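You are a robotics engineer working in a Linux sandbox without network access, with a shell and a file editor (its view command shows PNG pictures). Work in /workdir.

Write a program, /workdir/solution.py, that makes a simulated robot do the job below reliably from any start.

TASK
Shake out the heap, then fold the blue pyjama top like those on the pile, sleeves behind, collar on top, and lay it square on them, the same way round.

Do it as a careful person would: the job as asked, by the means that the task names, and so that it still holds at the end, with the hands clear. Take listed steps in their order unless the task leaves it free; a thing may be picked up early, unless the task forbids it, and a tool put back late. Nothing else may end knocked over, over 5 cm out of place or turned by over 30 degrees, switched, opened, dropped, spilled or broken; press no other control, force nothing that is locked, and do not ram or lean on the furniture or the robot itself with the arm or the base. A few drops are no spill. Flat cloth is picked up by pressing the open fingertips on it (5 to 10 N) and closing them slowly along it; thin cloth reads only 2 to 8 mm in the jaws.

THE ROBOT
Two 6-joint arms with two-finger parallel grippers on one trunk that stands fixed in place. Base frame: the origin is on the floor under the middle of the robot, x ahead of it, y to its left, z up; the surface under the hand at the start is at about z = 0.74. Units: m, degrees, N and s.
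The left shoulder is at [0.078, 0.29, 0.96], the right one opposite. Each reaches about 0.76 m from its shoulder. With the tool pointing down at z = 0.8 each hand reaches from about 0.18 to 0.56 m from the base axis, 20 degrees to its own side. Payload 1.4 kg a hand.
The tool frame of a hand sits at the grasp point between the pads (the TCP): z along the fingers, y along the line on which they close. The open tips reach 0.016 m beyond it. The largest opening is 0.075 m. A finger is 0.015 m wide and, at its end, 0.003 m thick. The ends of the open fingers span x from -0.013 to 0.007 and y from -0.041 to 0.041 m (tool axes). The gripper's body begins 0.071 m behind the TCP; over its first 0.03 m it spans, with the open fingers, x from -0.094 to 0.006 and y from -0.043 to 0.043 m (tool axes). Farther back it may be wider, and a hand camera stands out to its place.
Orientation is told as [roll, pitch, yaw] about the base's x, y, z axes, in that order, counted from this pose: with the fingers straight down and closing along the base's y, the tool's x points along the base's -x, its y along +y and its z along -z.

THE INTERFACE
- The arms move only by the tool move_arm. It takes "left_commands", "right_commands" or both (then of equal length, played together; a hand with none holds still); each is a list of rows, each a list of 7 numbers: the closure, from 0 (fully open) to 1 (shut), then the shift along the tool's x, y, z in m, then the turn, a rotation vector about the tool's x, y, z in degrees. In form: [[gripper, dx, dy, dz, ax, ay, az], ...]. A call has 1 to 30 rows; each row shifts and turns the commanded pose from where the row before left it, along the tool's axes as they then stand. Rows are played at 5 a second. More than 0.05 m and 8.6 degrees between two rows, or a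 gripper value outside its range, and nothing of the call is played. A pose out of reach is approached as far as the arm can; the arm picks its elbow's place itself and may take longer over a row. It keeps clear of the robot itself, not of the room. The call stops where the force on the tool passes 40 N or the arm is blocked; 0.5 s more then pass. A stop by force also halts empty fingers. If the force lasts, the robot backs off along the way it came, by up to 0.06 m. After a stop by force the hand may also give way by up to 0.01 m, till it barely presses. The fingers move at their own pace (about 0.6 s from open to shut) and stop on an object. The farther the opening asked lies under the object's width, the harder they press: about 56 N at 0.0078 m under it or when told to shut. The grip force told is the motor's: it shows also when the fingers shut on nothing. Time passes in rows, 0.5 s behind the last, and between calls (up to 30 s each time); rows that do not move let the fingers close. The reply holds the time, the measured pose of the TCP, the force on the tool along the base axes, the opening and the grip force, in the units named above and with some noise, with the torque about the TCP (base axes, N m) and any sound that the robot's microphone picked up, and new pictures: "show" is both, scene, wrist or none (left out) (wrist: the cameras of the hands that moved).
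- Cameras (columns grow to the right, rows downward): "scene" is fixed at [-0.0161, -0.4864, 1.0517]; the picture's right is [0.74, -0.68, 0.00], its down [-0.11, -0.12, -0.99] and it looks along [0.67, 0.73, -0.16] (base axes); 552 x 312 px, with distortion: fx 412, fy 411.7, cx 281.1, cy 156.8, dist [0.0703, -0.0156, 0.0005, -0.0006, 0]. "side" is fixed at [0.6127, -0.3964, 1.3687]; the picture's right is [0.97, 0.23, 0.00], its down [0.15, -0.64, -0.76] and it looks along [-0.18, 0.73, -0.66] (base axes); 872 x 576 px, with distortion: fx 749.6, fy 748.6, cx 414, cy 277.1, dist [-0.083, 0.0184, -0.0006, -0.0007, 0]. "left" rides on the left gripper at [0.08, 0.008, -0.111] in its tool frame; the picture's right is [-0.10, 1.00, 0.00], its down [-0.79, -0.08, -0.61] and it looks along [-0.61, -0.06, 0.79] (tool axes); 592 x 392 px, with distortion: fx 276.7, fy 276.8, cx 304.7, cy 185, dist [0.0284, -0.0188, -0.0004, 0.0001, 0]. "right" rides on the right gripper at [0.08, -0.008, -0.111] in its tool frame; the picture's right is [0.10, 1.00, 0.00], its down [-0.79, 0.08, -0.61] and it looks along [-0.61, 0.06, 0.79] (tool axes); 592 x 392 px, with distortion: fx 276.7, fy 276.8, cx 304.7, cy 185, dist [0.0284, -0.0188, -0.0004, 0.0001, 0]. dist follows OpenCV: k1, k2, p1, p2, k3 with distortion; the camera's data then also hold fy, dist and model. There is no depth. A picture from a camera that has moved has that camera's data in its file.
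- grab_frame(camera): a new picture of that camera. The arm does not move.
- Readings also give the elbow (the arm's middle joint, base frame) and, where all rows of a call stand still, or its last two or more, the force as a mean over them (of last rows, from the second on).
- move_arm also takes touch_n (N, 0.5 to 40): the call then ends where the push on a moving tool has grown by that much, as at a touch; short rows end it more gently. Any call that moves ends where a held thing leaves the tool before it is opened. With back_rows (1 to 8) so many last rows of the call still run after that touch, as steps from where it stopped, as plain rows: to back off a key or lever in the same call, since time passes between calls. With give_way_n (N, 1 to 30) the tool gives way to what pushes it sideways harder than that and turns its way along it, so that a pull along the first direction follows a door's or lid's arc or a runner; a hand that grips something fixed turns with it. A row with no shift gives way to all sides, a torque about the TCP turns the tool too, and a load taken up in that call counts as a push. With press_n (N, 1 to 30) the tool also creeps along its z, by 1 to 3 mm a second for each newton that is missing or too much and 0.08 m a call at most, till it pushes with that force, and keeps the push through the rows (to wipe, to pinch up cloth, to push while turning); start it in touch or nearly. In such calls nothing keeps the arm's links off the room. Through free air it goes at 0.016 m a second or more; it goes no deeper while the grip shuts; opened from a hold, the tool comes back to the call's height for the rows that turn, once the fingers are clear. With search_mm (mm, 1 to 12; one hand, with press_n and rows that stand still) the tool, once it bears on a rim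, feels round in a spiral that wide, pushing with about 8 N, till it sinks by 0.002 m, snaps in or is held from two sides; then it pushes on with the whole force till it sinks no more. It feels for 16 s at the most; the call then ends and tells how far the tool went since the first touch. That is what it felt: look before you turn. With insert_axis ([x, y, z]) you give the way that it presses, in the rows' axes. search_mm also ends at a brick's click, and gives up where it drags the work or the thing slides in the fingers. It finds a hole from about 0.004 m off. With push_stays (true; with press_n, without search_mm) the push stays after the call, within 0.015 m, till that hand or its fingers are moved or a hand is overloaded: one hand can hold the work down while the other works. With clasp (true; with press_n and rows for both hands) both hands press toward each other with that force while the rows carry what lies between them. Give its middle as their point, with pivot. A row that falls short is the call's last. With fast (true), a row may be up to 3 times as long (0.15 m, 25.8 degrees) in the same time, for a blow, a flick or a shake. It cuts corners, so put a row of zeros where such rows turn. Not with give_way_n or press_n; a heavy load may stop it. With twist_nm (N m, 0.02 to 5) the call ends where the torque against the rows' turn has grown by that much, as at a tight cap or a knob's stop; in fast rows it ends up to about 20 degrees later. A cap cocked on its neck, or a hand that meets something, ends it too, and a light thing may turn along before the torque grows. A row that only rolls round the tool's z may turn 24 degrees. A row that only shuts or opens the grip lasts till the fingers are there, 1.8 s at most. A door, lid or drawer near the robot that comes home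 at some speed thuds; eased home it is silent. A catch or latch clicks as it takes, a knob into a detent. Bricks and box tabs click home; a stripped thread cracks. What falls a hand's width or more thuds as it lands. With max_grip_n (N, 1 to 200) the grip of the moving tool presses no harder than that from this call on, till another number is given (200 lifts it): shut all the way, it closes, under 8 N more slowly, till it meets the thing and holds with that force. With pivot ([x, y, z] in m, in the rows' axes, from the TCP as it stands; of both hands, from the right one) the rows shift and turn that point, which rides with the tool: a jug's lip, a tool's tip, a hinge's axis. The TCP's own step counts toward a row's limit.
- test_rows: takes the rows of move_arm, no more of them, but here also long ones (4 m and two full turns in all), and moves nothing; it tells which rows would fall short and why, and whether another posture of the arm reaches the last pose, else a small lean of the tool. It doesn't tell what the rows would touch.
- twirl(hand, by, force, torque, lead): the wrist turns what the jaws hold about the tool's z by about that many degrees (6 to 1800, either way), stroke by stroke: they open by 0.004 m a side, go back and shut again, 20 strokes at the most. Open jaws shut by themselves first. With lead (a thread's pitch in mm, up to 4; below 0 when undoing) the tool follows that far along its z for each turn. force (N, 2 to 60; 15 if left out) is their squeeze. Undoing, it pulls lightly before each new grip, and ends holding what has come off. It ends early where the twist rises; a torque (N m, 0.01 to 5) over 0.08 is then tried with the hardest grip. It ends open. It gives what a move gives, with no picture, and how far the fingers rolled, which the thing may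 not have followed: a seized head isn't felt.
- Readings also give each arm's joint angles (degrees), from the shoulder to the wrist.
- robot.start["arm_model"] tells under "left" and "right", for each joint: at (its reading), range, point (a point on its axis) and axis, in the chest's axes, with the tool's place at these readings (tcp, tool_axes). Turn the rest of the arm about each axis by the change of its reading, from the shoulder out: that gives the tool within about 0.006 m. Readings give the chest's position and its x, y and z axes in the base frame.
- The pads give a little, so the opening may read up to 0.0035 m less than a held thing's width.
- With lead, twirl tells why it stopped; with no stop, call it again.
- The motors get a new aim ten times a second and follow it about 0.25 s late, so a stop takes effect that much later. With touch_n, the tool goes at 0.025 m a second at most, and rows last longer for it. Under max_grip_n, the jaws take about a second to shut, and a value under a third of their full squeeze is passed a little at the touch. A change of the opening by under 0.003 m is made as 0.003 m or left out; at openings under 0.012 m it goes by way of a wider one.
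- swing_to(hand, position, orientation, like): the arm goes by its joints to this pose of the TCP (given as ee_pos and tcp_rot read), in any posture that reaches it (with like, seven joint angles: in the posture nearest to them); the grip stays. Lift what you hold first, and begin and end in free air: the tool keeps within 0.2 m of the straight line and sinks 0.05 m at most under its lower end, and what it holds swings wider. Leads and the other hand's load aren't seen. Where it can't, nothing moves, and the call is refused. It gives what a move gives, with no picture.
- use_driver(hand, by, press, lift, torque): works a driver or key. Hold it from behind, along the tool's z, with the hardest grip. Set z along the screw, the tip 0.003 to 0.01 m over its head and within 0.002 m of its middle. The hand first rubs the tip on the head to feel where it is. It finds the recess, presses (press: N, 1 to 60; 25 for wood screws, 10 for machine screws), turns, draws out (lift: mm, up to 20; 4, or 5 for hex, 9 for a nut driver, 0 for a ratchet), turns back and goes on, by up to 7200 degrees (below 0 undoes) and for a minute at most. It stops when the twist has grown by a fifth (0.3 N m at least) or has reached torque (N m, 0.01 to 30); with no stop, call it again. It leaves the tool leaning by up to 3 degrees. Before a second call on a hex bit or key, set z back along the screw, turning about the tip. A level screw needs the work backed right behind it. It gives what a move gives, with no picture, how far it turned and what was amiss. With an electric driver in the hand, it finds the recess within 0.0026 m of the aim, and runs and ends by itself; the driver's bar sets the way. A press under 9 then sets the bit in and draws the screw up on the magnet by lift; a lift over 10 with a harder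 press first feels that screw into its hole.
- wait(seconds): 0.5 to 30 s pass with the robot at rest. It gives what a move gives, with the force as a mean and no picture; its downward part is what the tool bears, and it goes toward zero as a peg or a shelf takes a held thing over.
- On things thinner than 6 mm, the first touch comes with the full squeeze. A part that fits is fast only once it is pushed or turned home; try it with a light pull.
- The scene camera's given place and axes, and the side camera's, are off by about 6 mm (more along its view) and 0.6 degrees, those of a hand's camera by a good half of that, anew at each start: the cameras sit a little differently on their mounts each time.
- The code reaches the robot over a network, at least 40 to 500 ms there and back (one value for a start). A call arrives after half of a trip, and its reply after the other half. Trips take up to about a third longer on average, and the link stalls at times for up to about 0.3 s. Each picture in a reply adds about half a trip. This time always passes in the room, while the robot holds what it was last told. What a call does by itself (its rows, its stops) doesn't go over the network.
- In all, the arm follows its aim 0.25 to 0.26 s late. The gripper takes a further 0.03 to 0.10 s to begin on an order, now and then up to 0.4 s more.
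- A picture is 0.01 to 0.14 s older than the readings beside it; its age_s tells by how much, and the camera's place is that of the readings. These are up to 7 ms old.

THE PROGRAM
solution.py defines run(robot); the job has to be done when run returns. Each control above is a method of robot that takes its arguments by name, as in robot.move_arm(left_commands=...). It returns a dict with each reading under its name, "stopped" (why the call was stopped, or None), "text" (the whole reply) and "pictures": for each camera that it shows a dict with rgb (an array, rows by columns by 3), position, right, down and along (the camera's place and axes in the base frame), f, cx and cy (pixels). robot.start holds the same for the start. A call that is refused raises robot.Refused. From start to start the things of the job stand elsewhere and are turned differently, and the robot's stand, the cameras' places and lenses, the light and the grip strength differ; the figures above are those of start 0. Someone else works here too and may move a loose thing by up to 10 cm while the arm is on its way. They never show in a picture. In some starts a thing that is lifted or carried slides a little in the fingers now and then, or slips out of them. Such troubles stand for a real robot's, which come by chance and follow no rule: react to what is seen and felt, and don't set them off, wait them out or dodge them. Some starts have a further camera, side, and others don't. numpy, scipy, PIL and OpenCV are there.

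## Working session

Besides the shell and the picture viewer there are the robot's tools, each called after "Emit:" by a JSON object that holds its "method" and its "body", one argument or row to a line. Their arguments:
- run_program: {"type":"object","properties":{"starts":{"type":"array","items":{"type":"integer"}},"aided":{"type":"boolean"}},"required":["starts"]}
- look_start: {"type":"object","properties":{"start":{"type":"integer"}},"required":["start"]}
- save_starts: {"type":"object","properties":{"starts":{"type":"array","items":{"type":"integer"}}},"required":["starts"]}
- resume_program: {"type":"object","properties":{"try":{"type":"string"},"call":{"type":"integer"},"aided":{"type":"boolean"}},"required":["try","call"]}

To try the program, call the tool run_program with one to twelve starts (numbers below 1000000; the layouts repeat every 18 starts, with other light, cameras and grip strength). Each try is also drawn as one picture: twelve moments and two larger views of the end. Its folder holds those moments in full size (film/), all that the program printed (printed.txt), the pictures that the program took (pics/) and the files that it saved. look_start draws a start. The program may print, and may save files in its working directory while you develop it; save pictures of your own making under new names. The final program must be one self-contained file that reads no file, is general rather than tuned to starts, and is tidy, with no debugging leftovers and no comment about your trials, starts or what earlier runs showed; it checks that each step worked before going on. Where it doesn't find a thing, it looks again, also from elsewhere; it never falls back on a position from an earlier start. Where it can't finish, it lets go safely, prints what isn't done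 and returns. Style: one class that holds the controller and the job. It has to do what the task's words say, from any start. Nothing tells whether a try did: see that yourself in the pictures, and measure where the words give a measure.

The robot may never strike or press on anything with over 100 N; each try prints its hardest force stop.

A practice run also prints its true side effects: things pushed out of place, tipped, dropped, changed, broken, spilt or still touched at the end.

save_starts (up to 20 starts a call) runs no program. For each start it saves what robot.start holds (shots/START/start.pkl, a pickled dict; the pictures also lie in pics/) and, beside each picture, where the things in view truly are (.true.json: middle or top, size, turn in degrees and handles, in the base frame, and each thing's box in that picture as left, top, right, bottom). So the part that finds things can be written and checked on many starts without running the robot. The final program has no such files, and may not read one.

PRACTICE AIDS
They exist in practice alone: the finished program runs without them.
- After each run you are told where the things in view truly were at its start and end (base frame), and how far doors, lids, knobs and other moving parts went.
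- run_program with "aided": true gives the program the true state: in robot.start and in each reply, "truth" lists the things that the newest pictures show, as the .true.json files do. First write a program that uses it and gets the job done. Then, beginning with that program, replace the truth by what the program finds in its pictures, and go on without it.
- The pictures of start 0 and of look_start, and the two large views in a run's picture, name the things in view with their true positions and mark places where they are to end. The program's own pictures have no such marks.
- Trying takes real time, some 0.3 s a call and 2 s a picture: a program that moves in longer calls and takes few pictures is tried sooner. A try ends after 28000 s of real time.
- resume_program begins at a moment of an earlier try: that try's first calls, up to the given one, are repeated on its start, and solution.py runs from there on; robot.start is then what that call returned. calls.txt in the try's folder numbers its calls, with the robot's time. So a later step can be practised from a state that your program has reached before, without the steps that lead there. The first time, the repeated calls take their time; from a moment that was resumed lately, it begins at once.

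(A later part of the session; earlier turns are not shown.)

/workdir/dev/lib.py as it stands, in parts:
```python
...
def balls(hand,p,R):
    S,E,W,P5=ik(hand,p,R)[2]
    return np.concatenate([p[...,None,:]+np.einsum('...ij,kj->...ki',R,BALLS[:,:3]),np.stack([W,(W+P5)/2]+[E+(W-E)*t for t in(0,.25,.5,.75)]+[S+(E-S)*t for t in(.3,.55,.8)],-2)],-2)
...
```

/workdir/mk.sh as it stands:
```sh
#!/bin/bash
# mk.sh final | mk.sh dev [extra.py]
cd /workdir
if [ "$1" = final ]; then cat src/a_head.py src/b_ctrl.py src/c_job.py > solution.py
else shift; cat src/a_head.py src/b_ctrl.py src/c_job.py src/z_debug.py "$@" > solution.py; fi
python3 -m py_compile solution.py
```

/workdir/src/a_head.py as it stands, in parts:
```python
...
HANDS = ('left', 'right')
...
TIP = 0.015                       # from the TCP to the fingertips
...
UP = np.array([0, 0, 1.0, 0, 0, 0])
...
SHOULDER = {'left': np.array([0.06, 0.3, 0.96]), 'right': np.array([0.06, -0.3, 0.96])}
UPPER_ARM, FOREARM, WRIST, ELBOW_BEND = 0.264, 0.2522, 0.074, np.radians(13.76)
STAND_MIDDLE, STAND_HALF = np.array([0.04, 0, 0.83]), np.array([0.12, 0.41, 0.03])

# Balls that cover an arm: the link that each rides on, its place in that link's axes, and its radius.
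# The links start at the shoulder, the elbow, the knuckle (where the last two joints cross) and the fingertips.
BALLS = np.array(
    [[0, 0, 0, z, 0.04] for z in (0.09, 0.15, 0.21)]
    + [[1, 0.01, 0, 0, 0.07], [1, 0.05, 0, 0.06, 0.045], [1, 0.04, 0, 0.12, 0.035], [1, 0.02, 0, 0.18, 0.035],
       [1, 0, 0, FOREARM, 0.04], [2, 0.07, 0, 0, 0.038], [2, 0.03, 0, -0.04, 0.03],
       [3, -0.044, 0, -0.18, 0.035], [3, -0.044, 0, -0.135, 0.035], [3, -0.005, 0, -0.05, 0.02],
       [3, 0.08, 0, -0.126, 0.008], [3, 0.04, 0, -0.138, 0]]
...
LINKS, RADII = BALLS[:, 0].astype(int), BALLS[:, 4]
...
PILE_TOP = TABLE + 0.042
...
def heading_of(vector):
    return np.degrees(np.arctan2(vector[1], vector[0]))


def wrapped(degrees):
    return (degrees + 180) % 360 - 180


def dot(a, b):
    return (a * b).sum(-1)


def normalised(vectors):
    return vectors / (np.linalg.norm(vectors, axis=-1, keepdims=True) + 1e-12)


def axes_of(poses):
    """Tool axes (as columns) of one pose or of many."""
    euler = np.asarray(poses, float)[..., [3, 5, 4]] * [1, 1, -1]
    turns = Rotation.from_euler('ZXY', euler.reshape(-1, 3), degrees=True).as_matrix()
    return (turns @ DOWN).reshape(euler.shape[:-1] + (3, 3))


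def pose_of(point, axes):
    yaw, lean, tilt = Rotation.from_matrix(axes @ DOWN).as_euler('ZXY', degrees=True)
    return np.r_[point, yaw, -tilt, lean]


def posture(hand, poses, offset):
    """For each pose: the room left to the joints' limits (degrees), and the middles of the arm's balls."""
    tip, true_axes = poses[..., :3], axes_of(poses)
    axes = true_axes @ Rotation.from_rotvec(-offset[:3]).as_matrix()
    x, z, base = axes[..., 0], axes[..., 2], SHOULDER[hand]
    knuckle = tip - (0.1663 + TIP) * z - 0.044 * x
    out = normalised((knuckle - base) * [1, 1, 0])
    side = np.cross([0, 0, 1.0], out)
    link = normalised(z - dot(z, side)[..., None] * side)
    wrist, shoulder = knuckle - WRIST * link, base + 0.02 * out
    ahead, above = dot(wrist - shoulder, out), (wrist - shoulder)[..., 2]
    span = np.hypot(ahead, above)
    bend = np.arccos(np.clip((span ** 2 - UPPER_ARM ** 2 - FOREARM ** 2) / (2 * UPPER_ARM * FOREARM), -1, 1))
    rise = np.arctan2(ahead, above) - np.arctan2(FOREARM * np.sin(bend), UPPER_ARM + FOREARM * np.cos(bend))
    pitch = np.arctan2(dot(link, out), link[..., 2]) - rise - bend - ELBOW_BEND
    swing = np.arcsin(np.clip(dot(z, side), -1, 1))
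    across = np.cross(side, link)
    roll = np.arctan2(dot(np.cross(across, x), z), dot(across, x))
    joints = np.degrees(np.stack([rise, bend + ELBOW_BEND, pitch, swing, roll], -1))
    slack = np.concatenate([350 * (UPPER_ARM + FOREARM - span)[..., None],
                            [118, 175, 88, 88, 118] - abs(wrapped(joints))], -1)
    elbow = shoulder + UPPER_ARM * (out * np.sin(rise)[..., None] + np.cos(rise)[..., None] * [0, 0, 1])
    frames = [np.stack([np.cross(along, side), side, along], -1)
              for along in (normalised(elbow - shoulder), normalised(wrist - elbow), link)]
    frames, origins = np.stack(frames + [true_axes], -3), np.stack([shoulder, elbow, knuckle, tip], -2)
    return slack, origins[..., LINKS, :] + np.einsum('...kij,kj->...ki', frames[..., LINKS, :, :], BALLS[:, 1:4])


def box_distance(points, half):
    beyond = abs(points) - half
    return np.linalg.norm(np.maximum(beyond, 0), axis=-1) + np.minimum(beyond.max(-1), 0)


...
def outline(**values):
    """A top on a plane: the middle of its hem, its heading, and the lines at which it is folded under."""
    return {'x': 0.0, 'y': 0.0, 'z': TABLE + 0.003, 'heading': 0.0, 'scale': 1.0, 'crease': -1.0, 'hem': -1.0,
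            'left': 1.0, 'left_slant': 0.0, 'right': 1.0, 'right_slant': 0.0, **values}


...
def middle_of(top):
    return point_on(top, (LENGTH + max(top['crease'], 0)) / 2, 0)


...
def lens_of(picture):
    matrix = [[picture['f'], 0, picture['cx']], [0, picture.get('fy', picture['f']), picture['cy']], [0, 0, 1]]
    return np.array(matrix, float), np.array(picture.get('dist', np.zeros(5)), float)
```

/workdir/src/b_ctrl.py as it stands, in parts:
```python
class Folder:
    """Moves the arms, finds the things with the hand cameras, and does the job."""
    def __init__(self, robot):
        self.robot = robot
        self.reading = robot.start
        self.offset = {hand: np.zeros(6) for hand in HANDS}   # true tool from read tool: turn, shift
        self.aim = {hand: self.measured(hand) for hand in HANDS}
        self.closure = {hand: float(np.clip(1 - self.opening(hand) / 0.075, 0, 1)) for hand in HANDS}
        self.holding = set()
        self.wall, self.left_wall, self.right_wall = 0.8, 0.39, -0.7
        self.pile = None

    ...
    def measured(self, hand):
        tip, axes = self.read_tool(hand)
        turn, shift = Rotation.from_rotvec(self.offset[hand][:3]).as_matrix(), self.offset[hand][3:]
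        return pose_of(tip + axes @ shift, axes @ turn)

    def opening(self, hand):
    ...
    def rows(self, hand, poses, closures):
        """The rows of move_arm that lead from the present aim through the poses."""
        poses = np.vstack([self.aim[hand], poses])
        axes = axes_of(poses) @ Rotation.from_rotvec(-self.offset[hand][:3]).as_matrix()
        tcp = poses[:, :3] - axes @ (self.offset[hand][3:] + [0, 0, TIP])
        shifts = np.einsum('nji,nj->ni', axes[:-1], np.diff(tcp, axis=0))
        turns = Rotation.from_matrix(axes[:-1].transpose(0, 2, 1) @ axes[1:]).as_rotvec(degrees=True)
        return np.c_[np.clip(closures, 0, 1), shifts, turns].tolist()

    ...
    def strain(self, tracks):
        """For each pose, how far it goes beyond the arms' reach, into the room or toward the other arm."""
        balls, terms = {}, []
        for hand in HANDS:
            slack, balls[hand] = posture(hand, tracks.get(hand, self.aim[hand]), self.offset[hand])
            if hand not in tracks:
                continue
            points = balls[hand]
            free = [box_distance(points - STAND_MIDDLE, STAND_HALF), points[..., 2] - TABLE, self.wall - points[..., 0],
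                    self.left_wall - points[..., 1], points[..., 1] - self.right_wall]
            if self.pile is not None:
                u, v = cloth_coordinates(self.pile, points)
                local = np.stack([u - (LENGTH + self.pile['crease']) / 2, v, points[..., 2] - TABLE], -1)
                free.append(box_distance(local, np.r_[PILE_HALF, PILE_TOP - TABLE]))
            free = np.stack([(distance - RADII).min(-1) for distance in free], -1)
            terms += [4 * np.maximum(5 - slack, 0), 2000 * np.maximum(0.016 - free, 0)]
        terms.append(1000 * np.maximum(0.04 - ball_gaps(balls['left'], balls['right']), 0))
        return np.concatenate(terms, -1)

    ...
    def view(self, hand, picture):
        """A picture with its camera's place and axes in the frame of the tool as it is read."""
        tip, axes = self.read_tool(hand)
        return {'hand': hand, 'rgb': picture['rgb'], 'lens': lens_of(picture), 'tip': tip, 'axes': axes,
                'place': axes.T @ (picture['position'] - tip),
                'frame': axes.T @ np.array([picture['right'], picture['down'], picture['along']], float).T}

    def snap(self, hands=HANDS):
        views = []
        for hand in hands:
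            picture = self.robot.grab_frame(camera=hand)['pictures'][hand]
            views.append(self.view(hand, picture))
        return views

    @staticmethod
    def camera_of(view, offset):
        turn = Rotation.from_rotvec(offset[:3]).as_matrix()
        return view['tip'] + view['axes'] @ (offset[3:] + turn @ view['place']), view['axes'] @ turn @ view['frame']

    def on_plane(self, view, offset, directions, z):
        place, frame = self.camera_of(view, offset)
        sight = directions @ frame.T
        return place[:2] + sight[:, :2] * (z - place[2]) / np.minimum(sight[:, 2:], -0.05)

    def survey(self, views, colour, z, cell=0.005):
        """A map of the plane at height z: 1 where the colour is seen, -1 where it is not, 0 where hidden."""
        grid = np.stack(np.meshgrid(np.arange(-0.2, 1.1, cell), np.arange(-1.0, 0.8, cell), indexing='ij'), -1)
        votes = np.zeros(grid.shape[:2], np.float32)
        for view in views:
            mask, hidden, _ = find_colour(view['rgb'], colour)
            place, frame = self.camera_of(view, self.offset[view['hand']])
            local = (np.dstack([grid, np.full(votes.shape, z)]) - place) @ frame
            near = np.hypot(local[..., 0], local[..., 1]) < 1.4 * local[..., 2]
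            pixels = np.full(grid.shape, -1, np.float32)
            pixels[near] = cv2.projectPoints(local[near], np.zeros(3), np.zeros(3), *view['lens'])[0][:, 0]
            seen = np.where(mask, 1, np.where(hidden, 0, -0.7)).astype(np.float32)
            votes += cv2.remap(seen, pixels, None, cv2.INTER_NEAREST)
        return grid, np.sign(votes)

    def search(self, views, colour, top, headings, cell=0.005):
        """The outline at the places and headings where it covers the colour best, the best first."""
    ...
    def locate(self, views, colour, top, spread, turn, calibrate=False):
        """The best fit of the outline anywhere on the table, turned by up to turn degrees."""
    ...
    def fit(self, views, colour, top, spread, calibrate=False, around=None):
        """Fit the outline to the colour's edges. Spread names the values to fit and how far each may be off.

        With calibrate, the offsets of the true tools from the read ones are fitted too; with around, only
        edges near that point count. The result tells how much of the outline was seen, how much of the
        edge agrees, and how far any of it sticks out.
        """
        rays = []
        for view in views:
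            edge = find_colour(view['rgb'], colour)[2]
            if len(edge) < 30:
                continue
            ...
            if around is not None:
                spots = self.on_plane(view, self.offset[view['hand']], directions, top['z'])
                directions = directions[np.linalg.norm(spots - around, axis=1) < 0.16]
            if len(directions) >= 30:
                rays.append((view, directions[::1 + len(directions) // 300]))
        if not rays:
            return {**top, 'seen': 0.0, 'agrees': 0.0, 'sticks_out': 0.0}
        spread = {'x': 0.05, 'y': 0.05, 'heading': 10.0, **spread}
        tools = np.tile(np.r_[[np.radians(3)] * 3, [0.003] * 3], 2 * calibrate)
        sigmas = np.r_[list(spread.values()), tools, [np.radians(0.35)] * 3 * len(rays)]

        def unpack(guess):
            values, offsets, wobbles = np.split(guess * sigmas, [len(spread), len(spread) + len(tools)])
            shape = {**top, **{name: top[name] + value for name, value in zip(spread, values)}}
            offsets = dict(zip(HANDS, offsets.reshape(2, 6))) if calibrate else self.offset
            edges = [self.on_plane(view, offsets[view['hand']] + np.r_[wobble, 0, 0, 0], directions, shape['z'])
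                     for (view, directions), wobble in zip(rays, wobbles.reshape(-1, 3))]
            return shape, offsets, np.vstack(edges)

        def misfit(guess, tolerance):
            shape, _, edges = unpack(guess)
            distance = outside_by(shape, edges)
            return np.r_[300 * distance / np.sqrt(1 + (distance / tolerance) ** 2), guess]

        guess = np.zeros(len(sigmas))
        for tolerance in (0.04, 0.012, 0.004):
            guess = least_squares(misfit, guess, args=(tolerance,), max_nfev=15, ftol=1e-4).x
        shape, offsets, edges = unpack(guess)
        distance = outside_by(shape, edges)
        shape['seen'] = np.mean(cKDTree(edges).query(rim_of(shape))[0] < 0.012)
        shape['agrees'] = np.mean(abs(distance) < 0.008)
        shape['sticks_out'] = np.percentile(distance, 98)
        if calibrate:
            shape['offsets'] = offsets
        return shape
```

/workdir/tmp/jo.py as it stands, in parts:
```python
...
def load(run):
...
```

View /workdir/tmp/a.png

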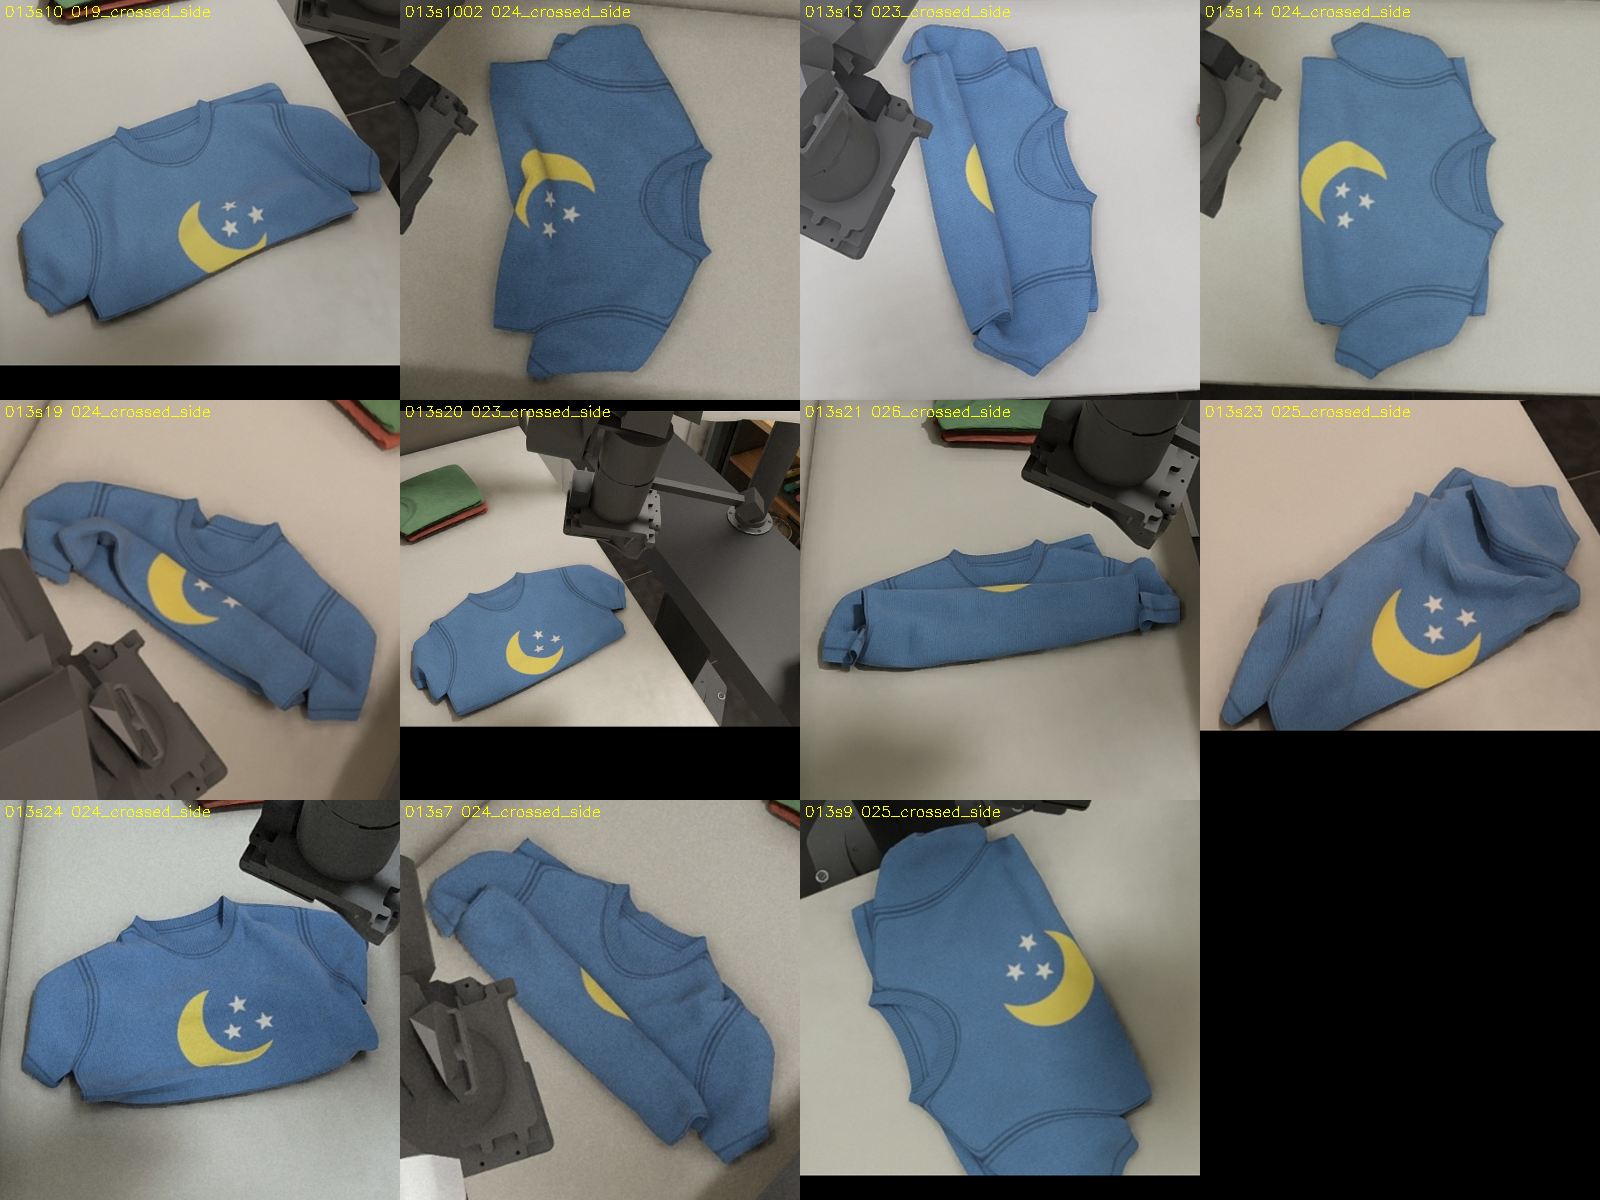

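```bash
cd /workdir; mkdir -p old3; cp src/*.py old3/; python3 - <<'P'
import re
s=open('src/a_head.py').read()
a=s.index('def posture('); b=s.index('def box_distance')
new='''def linkage(hand, tip, axes):
    """The arm behind each tool pose: the axes of its six joints, a point on each, and the joints' angles."""
    x, z, base = axes[..., 0], axes[..., 2], SHOULDER[hand]
    knuckle = tip - (0.1663 + TIP) * z - 0.044 * x
    out = normalised((knuckle - base) * [1, 1, 0])
    up = np.broadcast_to(UP[:3], out.shape)
    side = np.cross(up, out)
    link = normalised(z - dot(z, side)[..., None] * side)
    wrist, shoulder = knuckle - WRIST * link, base + 0.02 * out
    ahead, above = dot(wrist - shoulder, out), (wrist - shoulder)[..., 2]
    span = np.hypot(ahead, above)
    bend = np.arccos(np.clip((span ** 2 - UPPER_ARM ** 2 - FOREARM ** 2) / (2 * UPPER_ARM * FOREARM), -1, 1))
    rise = np.arctan2(ahead, above) - np.arctan2(FOREARM * np.sin(bend), UPPER_ARM + FOREARM * np.cos(bend))
    pitch = np.arctan2(dot(link, out), link[..., 2]) - rise - bend - ELBOW_BEND
    swing = np.arcsin(np.clip(dot(z, side), -1, 1))
    across = np.cross(side, link)
    roll = np.arctan2(dot(np.cross(across, x), z), dot(across, x))
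    elbow = shoulder + UPPER_ARM * (out * np.sin(rise)[..., None] + up * np.cos(rise)[..., None])
    return (np.stack([up, side, side, side, -across, z], -2),
            np.stack([base + 0 * out, shoulder, elbow, wrist, knuckle, knuckle], -2),
            np.stack([np.arctan2(out[..., 1], out[..., 0]), rise, bend + ELBOW_BEND, pitch, swing, roll], -1))


def twists(hand, tip, axes):
    """How the fingertips turn and shift with each joint."""
    hinges, pivots, _ = linkage(hand, tip, axes)
    return np.concatenate([hinges, np.cross(hinges, tip[..., None, :] - pivots)], -1)


def displaced(tip, axes, twist):
    return tip + twist[..., 3:], Rotation.from_rotvec(twist[..., :3]).as_matrix() @ axes


def posture(hand, poses, errors):
    """For each pose: the room left to the joints' limits (degrees), and the middles of the arm's balls."""
    tip, axes = poses[..., :3], axes_of(poses)
    hinges, pivots, angles = linkage(hand, tip, axes)
    side, (shoulder, elbow, wrist, knuckle) = hinges[..., 1, :], np.moveaxis(pivots, -2, 0)[1:5]
    stretch = UPPER_ARM + FOREARM - np.linalg.norm(wrist - shoulder, axis=-1, keepdims=True)
    slack = np.concatenate([350 * stretch, JOINT_LIMITS - abs(wrapped(np.degrees(angles - errors)))[..., 1:]], -1)
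    frames = [np.stack([np.cross(along, side), side, along], -1)
              for along in (normalised(elbow - shoulder), normalised(wrist - elbow), normalised(knuckle - wrist))]
    frames, origins = np.stack(frames + [axes], -3), np.stack([shoulder, elbow, knuckle, tip], -2)
    return slack, origins[..., LINKS, :] + np.einsum('...kij,kj->...ki', frames[..., LINKS, :, :], BALLS[:, 1:4])


'''
s=s[:a]+new+s[b:]
s=s.replace('''STAND_MIDDLE, STAND_HALF =''','''JOINT_LIMITS = np.array([118, 175, 88, 88, 118])
STAND_MIDDLE, STAND_HALF =''')
s=s.replace('''# Balls that cover''','''# How far the six joints may lie from their readings, and a camera from its mount (turn, shift).
ERROR_SPREAD = np.r_[np.radians([1.0, 1.2, 1.5, 2.5, 2.2, 2.5, 0.35, 0.35, 0.35]), [0.003] * 3]

# Balls that cover''')
open('src/a_head.py','w').write(s)

s=open('src/b_ctrl.py').read()
s=s.replace("""        self.offset = {hand: np.zeros(6) for hand in HANDS}   # true tool from read tool: turn, shift
""","""        self.errors = {hand: 0 * ERROR_SPREAD for hand in HANDS}
""")
s=s.replace("""        turn, shift = Rotation.from_rotvec(self.offset[hand][:3]).as_matrix(), self.offset[hand][3:]
        return pose_of(tip + axes @ shift, axes @ turn)
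""","""        return pose_of(*displaced(tip, axes, self.errors[hand][:6] @ twists(hand, tip, axes)))
""")
s=s.replace("""        axes = axes_of(poses) @ Rotation.from_rotvec(-self.offset[hand][:3]).as_matrix()
        tcp = poses[:, :3] - axes @ (self.offset[hand][3:] + [0, 0, TIP])
        shifts = np.einsum('nji,nj->ni', axes[:-1], np.diff(tcp, axis=0))
""","""        tips, axes = poses[:, :3], axes_of(poses)
        tips, axes = displaced(tips, axes, -self.errors[hand][:6] @ twists(hand, tips, axes))
        shifts = np.einsum('nji,nj->ni', axes[:-1], np.diff(tips - TIP * axes[..., 2], axis=0))
""")
s=s.replace("tracks.get(hand, self.aim[hand]), self.offset[hand])","tracks.get(hand, self.aim[hand]), self.errors[hand][:6])")
s=s.replace("""        return {'hand': hand, 'rgb': picture['rgb'], 'lens': lens_of(picture), 'tip': tip, 'axes': axes,
                'place'""","""        return {'hand': hand, 'rgb': picture['rgb'], 'lens': lens_of(picture), 'tip': tip, 'axes': axes,
                'twists': twists(hand, tip, axes), 'place'""")
a=s.index("    @staticmethod\n    def camera_of"); b=s.index("        sight = directions")
s=s[:a]+'''    @staticmethod
    def camera_of(view, errors):
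        tip, axes = displaced(view['tip'], view['axes'], errors[:6] @ view['twists'])
        turn = Rotation.from_rotvec(errors[6:9]).as_matrix()
        return tip + axes @ (view['place'] + errors[9:]), axes @ turn @ view['frame']

    def on_plane(self, view, errors, directions, z):
        place, frame = self.camera_of(view, errors)
'''+s[b:]
s=s.replace("self.offset[view['hand']]","self.errors[view['hand']]")
s=s.replace("""        tools = np.tile(np.r_[[np.radians(3)] * 3, [0.003] * 3], 2 * calibrate)
        sigmas = np.r_[list(spread.values()), tools, [np.radians(0.35)] * 3 * len(rays)]
""","""        arms = np.tile(ERROR_SPREAD, 2 * calibrate)
        sigmas = np.r_[list(spread.values()), arms, [np.radians(0.3)] * 3 * len(rays)]
""")
s=s.replace("""            values, offsets, wobbles = np.split(guess * sigmas, [len(spread), len(spread) + len(tools)])""","""            values, errors, wobbles = np.split(guess * sigmas, [len(spread), len(spread) + len(arms)])""")
s=s.replace("""            offsets = dict(zip(HANDS, offsets.reshape(2, 6))) if calibrate else self.offset
            edges = [self.on_plane(view, offsets[view['hand']] + np.r_[wobble, 0, 0, 0], directions, shape['z'])
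""","""            errors = dict(zip(HANDS, errors.reshape(2, -1))) if calibrate else self.errors
            edges = [self.on_plane(view, errors[view['hand']] + np.pad(wobble, (6, 3)), directions, shape['z'])
""")
s=s.replace("return shape, offsets, np.vstack(edges)","return shape, errors, np.vstack(edges)").replace("shape, offsets, edges = unpack(guess)","shape, errors, edges = unpack(guess)").replace("shape['offsets'] = offsets","shape['errors'] = errors")
s=s.replace("With calibrate, the offsets of the true tools from the read ones are fitted too","With calibrate, the errors of the arms' readings are fitted too")
open('src/b_ctrl.py','w').write(s)
P
grep -n offset src/b_ctrl.py; ./mk.sh final
cat > tmp/cal.py <<'P'
import sys,re,pickle,time,numpy as np
sys.path.insert(0,'/workdir'); import solution as S
from solution import *
np.set_printoptions(precision=1,suppress=True,linewidth=220)
for run in sys.argv[1:]:
    n=int(run.split('start')[1]); L=pickle.load(open(f'/workdir/runs/{run}/log.pkl','rb')); txt=open(f'/workdir/runs/{run}/log.txt').read().split('\n')
    class R: start=pickle.load(open(f'/workdir/shots/{n}/start.pkl','rb'))
    b=Folder(R); V=[b.view(h,R.start['pictures'][h]) for h in HANDS]
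    VV=[e for e in L if e[0]=='views']
    for e in VV:
        for v in e[2]: v['twists']=twists(v['hand'],v['tip'],v['axes'])
    V+=VV[0][2]+VV[1][2]
    m=[l for l in txt if l.startswith('  TRUE') and 'neck=' in l][0]; neck=np.array(eval(re.search(r'neck=(\[[^]]*\])',m).group(1))); oc=np.array(eval(re.search(r'(\[\[.*\]\])',m).group(1)))
    o=oc[:,:2].mean(0); T=outline(x=o[0],y=o[1],heading=heading_of(neck[:2]-o))
    t=time.time(); top=b.locate(V,'blue',outline(),{'scale':0.003},0,True); t=time.time()-t
    b.errors=top['errors']; print(run,'%.1fs'%t,'mid err',(middle_of(top)-middle_of(T))*1000,'h %.1f'%(top['heading']-T['heading']),'agr %.2f'%top['agrees'],*[np.degrees(e[:6]) for e in b.errors.values()],end=' | ')
    G=[txt[i+1] for i,l in enumerate(txt) if 'SEE green' in l]; gi=0
    for i,e in enumerate(L):
        if e[0]=='locate' and e[2]=='green':
            g=G[gi]; gi+=1; c=np.array(eval(re.search(r'centre=(\[[^]]*\])',g).group(1))); a=float(re.search(r'yaw=([-\d.]+)',g).group(1))+90
            p=b.locate(L[i-1][2],'green',outline(z=PILE_TOP-0.005,crease=0.233,left=.089,right=.089),{'scale':0.02},40)
            print((middle_of(p)-c[:2])*1000,'%.0f'%(p['heading']-a),end=' ')
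    print()
P
python3 tmp/cal.py $(cd runs; ls -d 013_*)
```

```text
013_start10 0.7s mid err [-7.8 -3.6] h -0.4 agr 0.98 [ 0.2 -0.6  0.4  2.4 -1.  -0.4] [-0.9  0.   0.3  2.7  0.4 -1.3] | [-24.  -10.2] 1 [-23.8 -10.2] 0 [-19.4  -6.5] -0 
013_start1002 0.8s mid err [15.9 -2.4] h -0.8 agr 1.00 [-1.3 -0.3 -1.2 -3.4  2.  -0.5] [-0.9 -0.  -1.   1.7  0.3 -1.7] | [  3.1 -13.5] 1 [ -8.8 -13. ] -1 [ 0.2 -8.3] -2 
013_start13 0.8s mid err [7.9 0.5] h 0.2 agr 0.98 [ 0.5 -0.2 -0.3  0.3 -0.8 -1.1] [-0.1 -0.9 -0.5 -0.4  0.1 -0. ] | [-2.7 -4.7] 0 [ 0.  -5.9] 1 [-0.6 -6. ] 0 [-1.  -2.4] 1 
013_start14 0.7s mid err [ 2.5 -4.3] h -0.8 agr 0.98 [-0.3 -1.   0.2  0.8  0.7 -3.2] [-0.5 -0.4 -0.3  0.6 -0.3  0.1] | [-7.  -7.4] -1 [-9.  -8.7] -1 [-4.9 -3.7] -2 
013_start17 0.8s mid err [-12.7   3.1] h -0.3 agr 0.99 [-1.2 -0.8  0.6  2.9  3.1 -1.1] [-1.   1.6 -0.6  6.   0.5 -0.4] | [-22.7  -5.5] 0 [-25.3  -4.8] -1 [-27.6 -11.1] -1 
013_start19 0.7s mid err [5.7 2. ] h 0.0 agr 0.99 [-1.  -1.1 -0.6  1.2  2.1  0.2] [-0.5 -0.2 -0.7  2.3  1.5  0.4] | [-4.  -1.9] -1 [-5.4 -1.7] -1 [-5.1 -2.2] 2 
013_start20 0.7s mid err [9.1 6.1] h 0.7 agr 0.99 [ 0.5  0.1 -0.4  1.5  1.6 -1.3] [ 0.6 -0.7 -0.4 -1.3 -0.5  3.9] | [-3.3  1. ] 1 [2.2 0.3] 0 [1.3 2.7] 1 [-15.8 -82.6] 30 [ 205. 1011.] -33 [175. 476.] 7 
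013_start21 0.7s mid err [17.  -5.1] h -1.1 agr 0.99 [-1.6 -0.6 -1.3 -2.2  1.9 -2.1] [-0.1  0.3 -0.3 -0.2 -2.5  2. ] | [ -1.5 -13.9] -1 [ -1.8 -14.1] -1 [  1.3 -15. ] 1 [  1.4 -11.6] -2 
013_start23 0.8s mid err [ 5.1 -6.9] h -1.7 agr 0.99 [-0.8 -1.2  0.4 -2.9 -0.7 -1.2] [-1.8 -0.  -0.4  3.3  1.3  0. ] | [-15.8 -13.7] -2 [-15.2 -14.9] -2 [-9.2 -8.9] -2 
013_start24 0.8s mid err [17.7  3.3] h 0.3 agr 0.99 [ 0.1 -0.2 -0.4 -2.   0.7 -2.6] [ 0.2 -0.4 -0.6 -3.8  0.6  1.1] | [12.3 -6.2] 1 [ 6.1 -7.8] 1 [ 7.5 -4.7] -0 
013_start7 0.8s mid err [ 9.7 -2. ] h 0.7 agr 0.99 [-0.5 -0.2  0.6 -0.5  1.6 -1.9] [ 1.2 -0.5  0.4 -3.6 -1.6 -0.9] | [ 7.8 -9.8] 1 [  3.5 -10.8] 0 [ 2.9 -7.1] 0 
013_start9 0.8s mid err [ 5.8 -3.5] h -0.4 agr 0.99 [-0.4 -0.8  0.5 -1.3  0.3  1.8] [-0.4 -0.6  0.8  0.6 -0.6  1.8] | [-13.9 -10. ] -1 [-10.4 -11.1] -1 [-14.6 -11. ] 1 [-11.4  -9.1] -0 [-5.6 -4.9] -1 
```

```bash
cd /workdir; grep -h -E "pinch n[0-9]+ .*w[0-9]\.[0-9] T" runs/013_*/log.txt | sed -E 's/.*\|l .* w([0-9.]+) T.*\|r .* w([0-9.]+) T.*/\1 \2/' | tr '\n' ';'; echo; for r in runs/013_*; do echo $r $(grep -E " pinch n.* T" $r/log.txt | sed -E 's/.*\|l .* w([0-9.]+) T.*\|r .* w([0-9.]+) T.*/\1,\2/' | tr '\n' ' ') $(grep -h VARIANT $r/log.txt); done; sed -n 1,60p runs/013_start10/log.txt | cut -c1-200 | sed -n 22,60p
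```

```text
4.2 4.4;5.0 6.2;4.0 3.6;4.4 4.4;4.6 3.6;0.0 8.1;3.2 3.7;6.5 5.3;3.5 3.5;0.0 6.6;0.0 6.6;4.8 4.8;4.2 4.5;0.0 5.1;4.3 3.9;4.3 7.4;4.1 2.3;7.8 6.1;3.5 3.5;0.0 6.6;4.0 4.6;4.9 5.3;
runs/013_start10 59.4,59.8 4.2,4.4 59.6,59.6 5.0,6.2 VARIANT {'pinch': {'press': 10}}
runs/013_start1002 59.6,60.3 4.0,3.6 60.1,59.8 4.4,4.4 VARIANT {}
runs/013_start13 60.2,60.0 4.6,3.6 74.2,74.6 0.0,8.1 VARIANT {'pinch': {'opening': 0.075}}
runs/013_start14 60.0,60.0 3.2,3.7 60.0,60.0 6.5,5.3 VARIANT {'grip': 0.155}
runs/013_start17 VARIANT {'pinch': {'press': 10}}
runs/013_start19 60.1,59.8 3.5,3.5 60.1,59.6 0.0,6.6 0.0,6.6 VARIANT {'grip': 0.12}
runs/013_start20 59.8,59.8 4.8,4.8 VARIANT {'pinch': {'opening': 0.075}}
runs/013_start21 60.2,59.8 4.2,4.5 60.0,59.8 0.0,5.1 VARIANT {}
runs/013_start23 59.7,59.7 4.3,3.9 60.1,60.1 4.3,7.4 VARIANT {'pinch': {'press': 10}, 'grip': 0.12}
runs/013_start24 60.3,59.7 4.1,2.3 75.1,75.1 7.8,6.1 VARIANT {'pinch': {'opening': 0.075}, 'grip': 0.12}
runs/013_start7 60.1,60.5 3.5,3.5 60.1,60.1 0.0,6.6 VARIANT {'grip': 0.12}
runs/013_start9 60.0,59.9 4.0,4.6 59.7,59.9 4.9,5.3 VARIANT {'grip': 0.155}
#9 33s pinch n6 |l [0.425 0.155 0.748] [91. -0.  0.] e[0. 0. 3.] F10 w59.4 T0.24 lean0.4 |r [ 0.447 -0.108  0.747] [92.  0.  0.] e[0. 0. 3.] F11 w59.8 T0.17 lean0.0
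#10 50s pinch n5 |l [0.434 0.154 0.746] [92. -1. -1.] e[0. 0. 3.] F10 w4.2 T0.02 lean-1.2 |r [ 0.455 -0.107  0.746] [92. -0. -1.] e[0. 0. 3.] F8 w4.4 T0.04 lean-1.1
#11 54s carry n13 |l [0.408 0.156 1.026] [94. -3. -7.] e[-6.  0. -4.] F-1 w4.2 |r [ 0.43  -0.108  1.025] [ 95.   5. -13.] e[-5.  2. -5.] F0 w4.2
      hem [[0.386, 0.188, 0.801], [0.401, -0.124, 0.798]] slv [[0.402, -0.164, 0.892], [0.375, 0.202, 0.882]] neck [0.43, 0.024, 0.824]
#12 57s shake_an n6 |l [0.408 0.159 1.027] [95. -4. -7.] e[-6.  4. -3.] F1 w4.2 |r [ 0.43  -0.109  1.024] [ 95.   5. -13.] e[-5.  1. -6.] F2 w4.2
#13 65s carry n28 |l [ 0.548 -0.112  0.995] [  9.   3. -63.] e[-5.  5. -5.] F1 w4.0 |r [ 0.285 -0.141  0.996] [ 8.  1. -0.] e[-3.  0. -4.] F1 w4.0
      hem [[0.579, -0.097, 0.765], [0.263, -0.119, 0.775]] slv [[0.242, -0.118, 0.868], [0.59, -0.078, 0.849]] neck [0.417, -0.138, 0.797]
#14 71s carry n19 |l [0.54  0.032 0.823] [  7.  -1. -34.] e[-0.  0.  0.] F-0 w4.0 |r [0.275 0.004 0.828] [  6.   2. -18.] e[-1. -4.  5.] F0 w4.0
      hem [[0.589, -0.093, 0.742], [0.27, -0.128, 0.743]] slv [[0.243, -0.042, 0.741], [0.597, -0.011, 0.741]] neck [0.424, -0.134, 0.744]
#15 73s carry n8 |l [0.53  0.106 0.758] [  7.   1. -37.] e[-3. -0. -2.] F-2 w4.0 |r [0.27  0.086 0.76 ] [  6.   0. -11.] e[ 1.  3. -0.] F1 w4.0
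      hem [[0.588, -0.09, 0.742], [0.266, -0.121, 0.742]] slv [[0.237, -0.005, 0.741], [0.596, 0.019, 0.741]] neck [0.424, -0.106, 0.747]
#16 75s release n1 |l [0.531 0.106 0.76 ] [  7.   2. -37.] e[-2. -1.  0.] F-0 w41.0 |r [0.269 0.085 0.76 ] [  5.  -0. -11.] e[ 0.  2. -0.] F1 w41.0
#17 77s release n7 |l [0.534 0.137 0.869] [  5.   4. -42.] e[ 3.  0. -1.] F-1 w41.0 |r [0.265 0.115 0.862] [ 5.  1. -3.] e[-1.  2. -8.] F0 w41.0
#18 82s look_at_ n13 |l [0.3   0.094 1.031] [-29.   9.  -7.] e[ 0. -6.  1.] F-2 w0.0 |r [ 0.313 -0.429  0.993] [-0. -2. -6.] e[-2.  1. -7.] F1 w0.0
  SEE green x=0.070 y=-0.423 z=0.777 heading=-1.467 scale=0.979 crease=0.233 left=0.089 right=0.089 seen=0.779 sticks_out=0.005 mid [ 0.404 -0.431]
  TRUE centre=[0.413, -0.403, 0.771] yaw=-92.0  neck seen [ 0.494 -0.433]
  TELL 19 crossed [[0.588, -0.09, 0.742], [0.266, -0.121, 0.742], [0.237, -0.006, 0.741], [0.596, 0.019, 0.741]] neck [0.424, -0.107, 0.747] top 0.765 corners [[0.266, -0.121, 0.742], [0.588, -0.09, 0
      green [0.413, -0.403, 0.771] -2.0
      red [0.411, -0.402, 0.75] -4.0
GOAL [ 0.404 -0.321] -13.5666582894494 0.10999999999999993
#20 84s push_pil n5 |r [ 0.398 -0.546  0.844] [ -1.   5. -11.] e[-3. 10. -6.] F2 w0.0
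#21 86s push_pil n5 |r [ 0.4   -0.554  0.763] [ -2.   9. -13.] e[-1.  3. -2.] F2 w0.0
#22 90s push_pil n14 |r [ 0.387 -0.423  0.751] [-1. 16. -8.] e[  5. -10.  -1.] F1 w0.0
#23 92s push_pil n5 |r [ 0.386 -0.452  0.854] [-2. 17. -6.] e[ 5. -3. -6.] F-3 w0.0
#24 94s look_at_ n5 |l [0.299 0.092 1.032] [-30.  10.  -3.] e[-1. -8.  2.] F-1 w0.0 |r [ 0.312 -0.322  0.998] [ 1. -0. -2.] e[-2. -1. -2.] F-2 w0.0
  SEE green x=0.081 y=-0.257 z=0.777 heading=-12.318 scale=0.988 crease=0.233 left=0.089 right=0.089 seen=0.750 agrees=0.981 sticks_out=0.006 mid [ 0.411 -0.329]
  TRUE centre=[0.415, -0.312, 0.771] yaw=-102.0  neck seen [ 0.5   -0.348]
  TELL 25 pushed [[0.588, -0.09, 0.742], [0.266, -0.121, 0.742], [0.237, -0.006, 0.741], [0.596, 0.019, 0.741]] neck [0.424, -0.107, 0.747] top 0.765 corners [[0.266, -0.121, 0.742], [0.588, -0.09, 0.
      green [0.415, -0.312, 0.771] -12.0
      red [0.411, -0.326, 0.75] -12.0
GOAL [ 0.411 -0.319] -13.418125362106496 0.010000000000000009
#26 98s pile_see n10 |l [ 0.331 -0.174  0.889] [-16.  28. -15.] e[0. 0. 0.] F-0 w60.0 |r [ 0.46  -0.268  0.881] [-8. -7.  1.] e[0. 0. 0.] F0 w59.8 STOP stopped in row 11 (left hand): the arm was block
#27 100s pile_see n5 |l [ 0.326 -0.202  0.868] [-15.  32. -13.] e[0. 0. 0.] F0 w60.0 |r [ 0.477 -0.262  0.87 ] [-10.  -7.   4.] e[0. 0. 0.] F1 w59.8 STOP stopped in row 6 (left hand): the arm was bloc
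#28 102s pile_see n6 |l [ 0.333 -0.218  0.865] [-14.  37. -15.] e[-4.  3.  3.] F1 w60.0 |r [ 0.482 -0.259  0.867] [-10.  -5.  -1.] e[-4. -5.  5.] F0 w59.8
   near left d[-3.  -4.8] agrees 1.00
   near right d[ 0.7 13.4] agrees 1.00
  PILE left x=0.074 y=-0.266 z=0.777 heading=-11.571 scale=1.021 crease=0.233 left=0.089 right=0.089 seen=0.152 sticks_out=0.002 [ 0.415 -0.336]
  PILE right x=0.101 y=-0.255 z=0.777 heading=-10.556 scale=0.954 crease=0.233 left=0.089 right=0.089 seen=0.520 sticks_out=0.003 [ 0.421 -0.315]
#29 103s  n3 |l [ 0.333 -0.219  0.87 ] [-13.  38. -15.] e[0. 0. 0.] F0 w60.0 |r [ 0.485 -0.262  0.897] [-11.  -2.   0.] e[0. 0. 0.] F0 w59.8 STOP None [('left hand out of reach, approached as far as t
```

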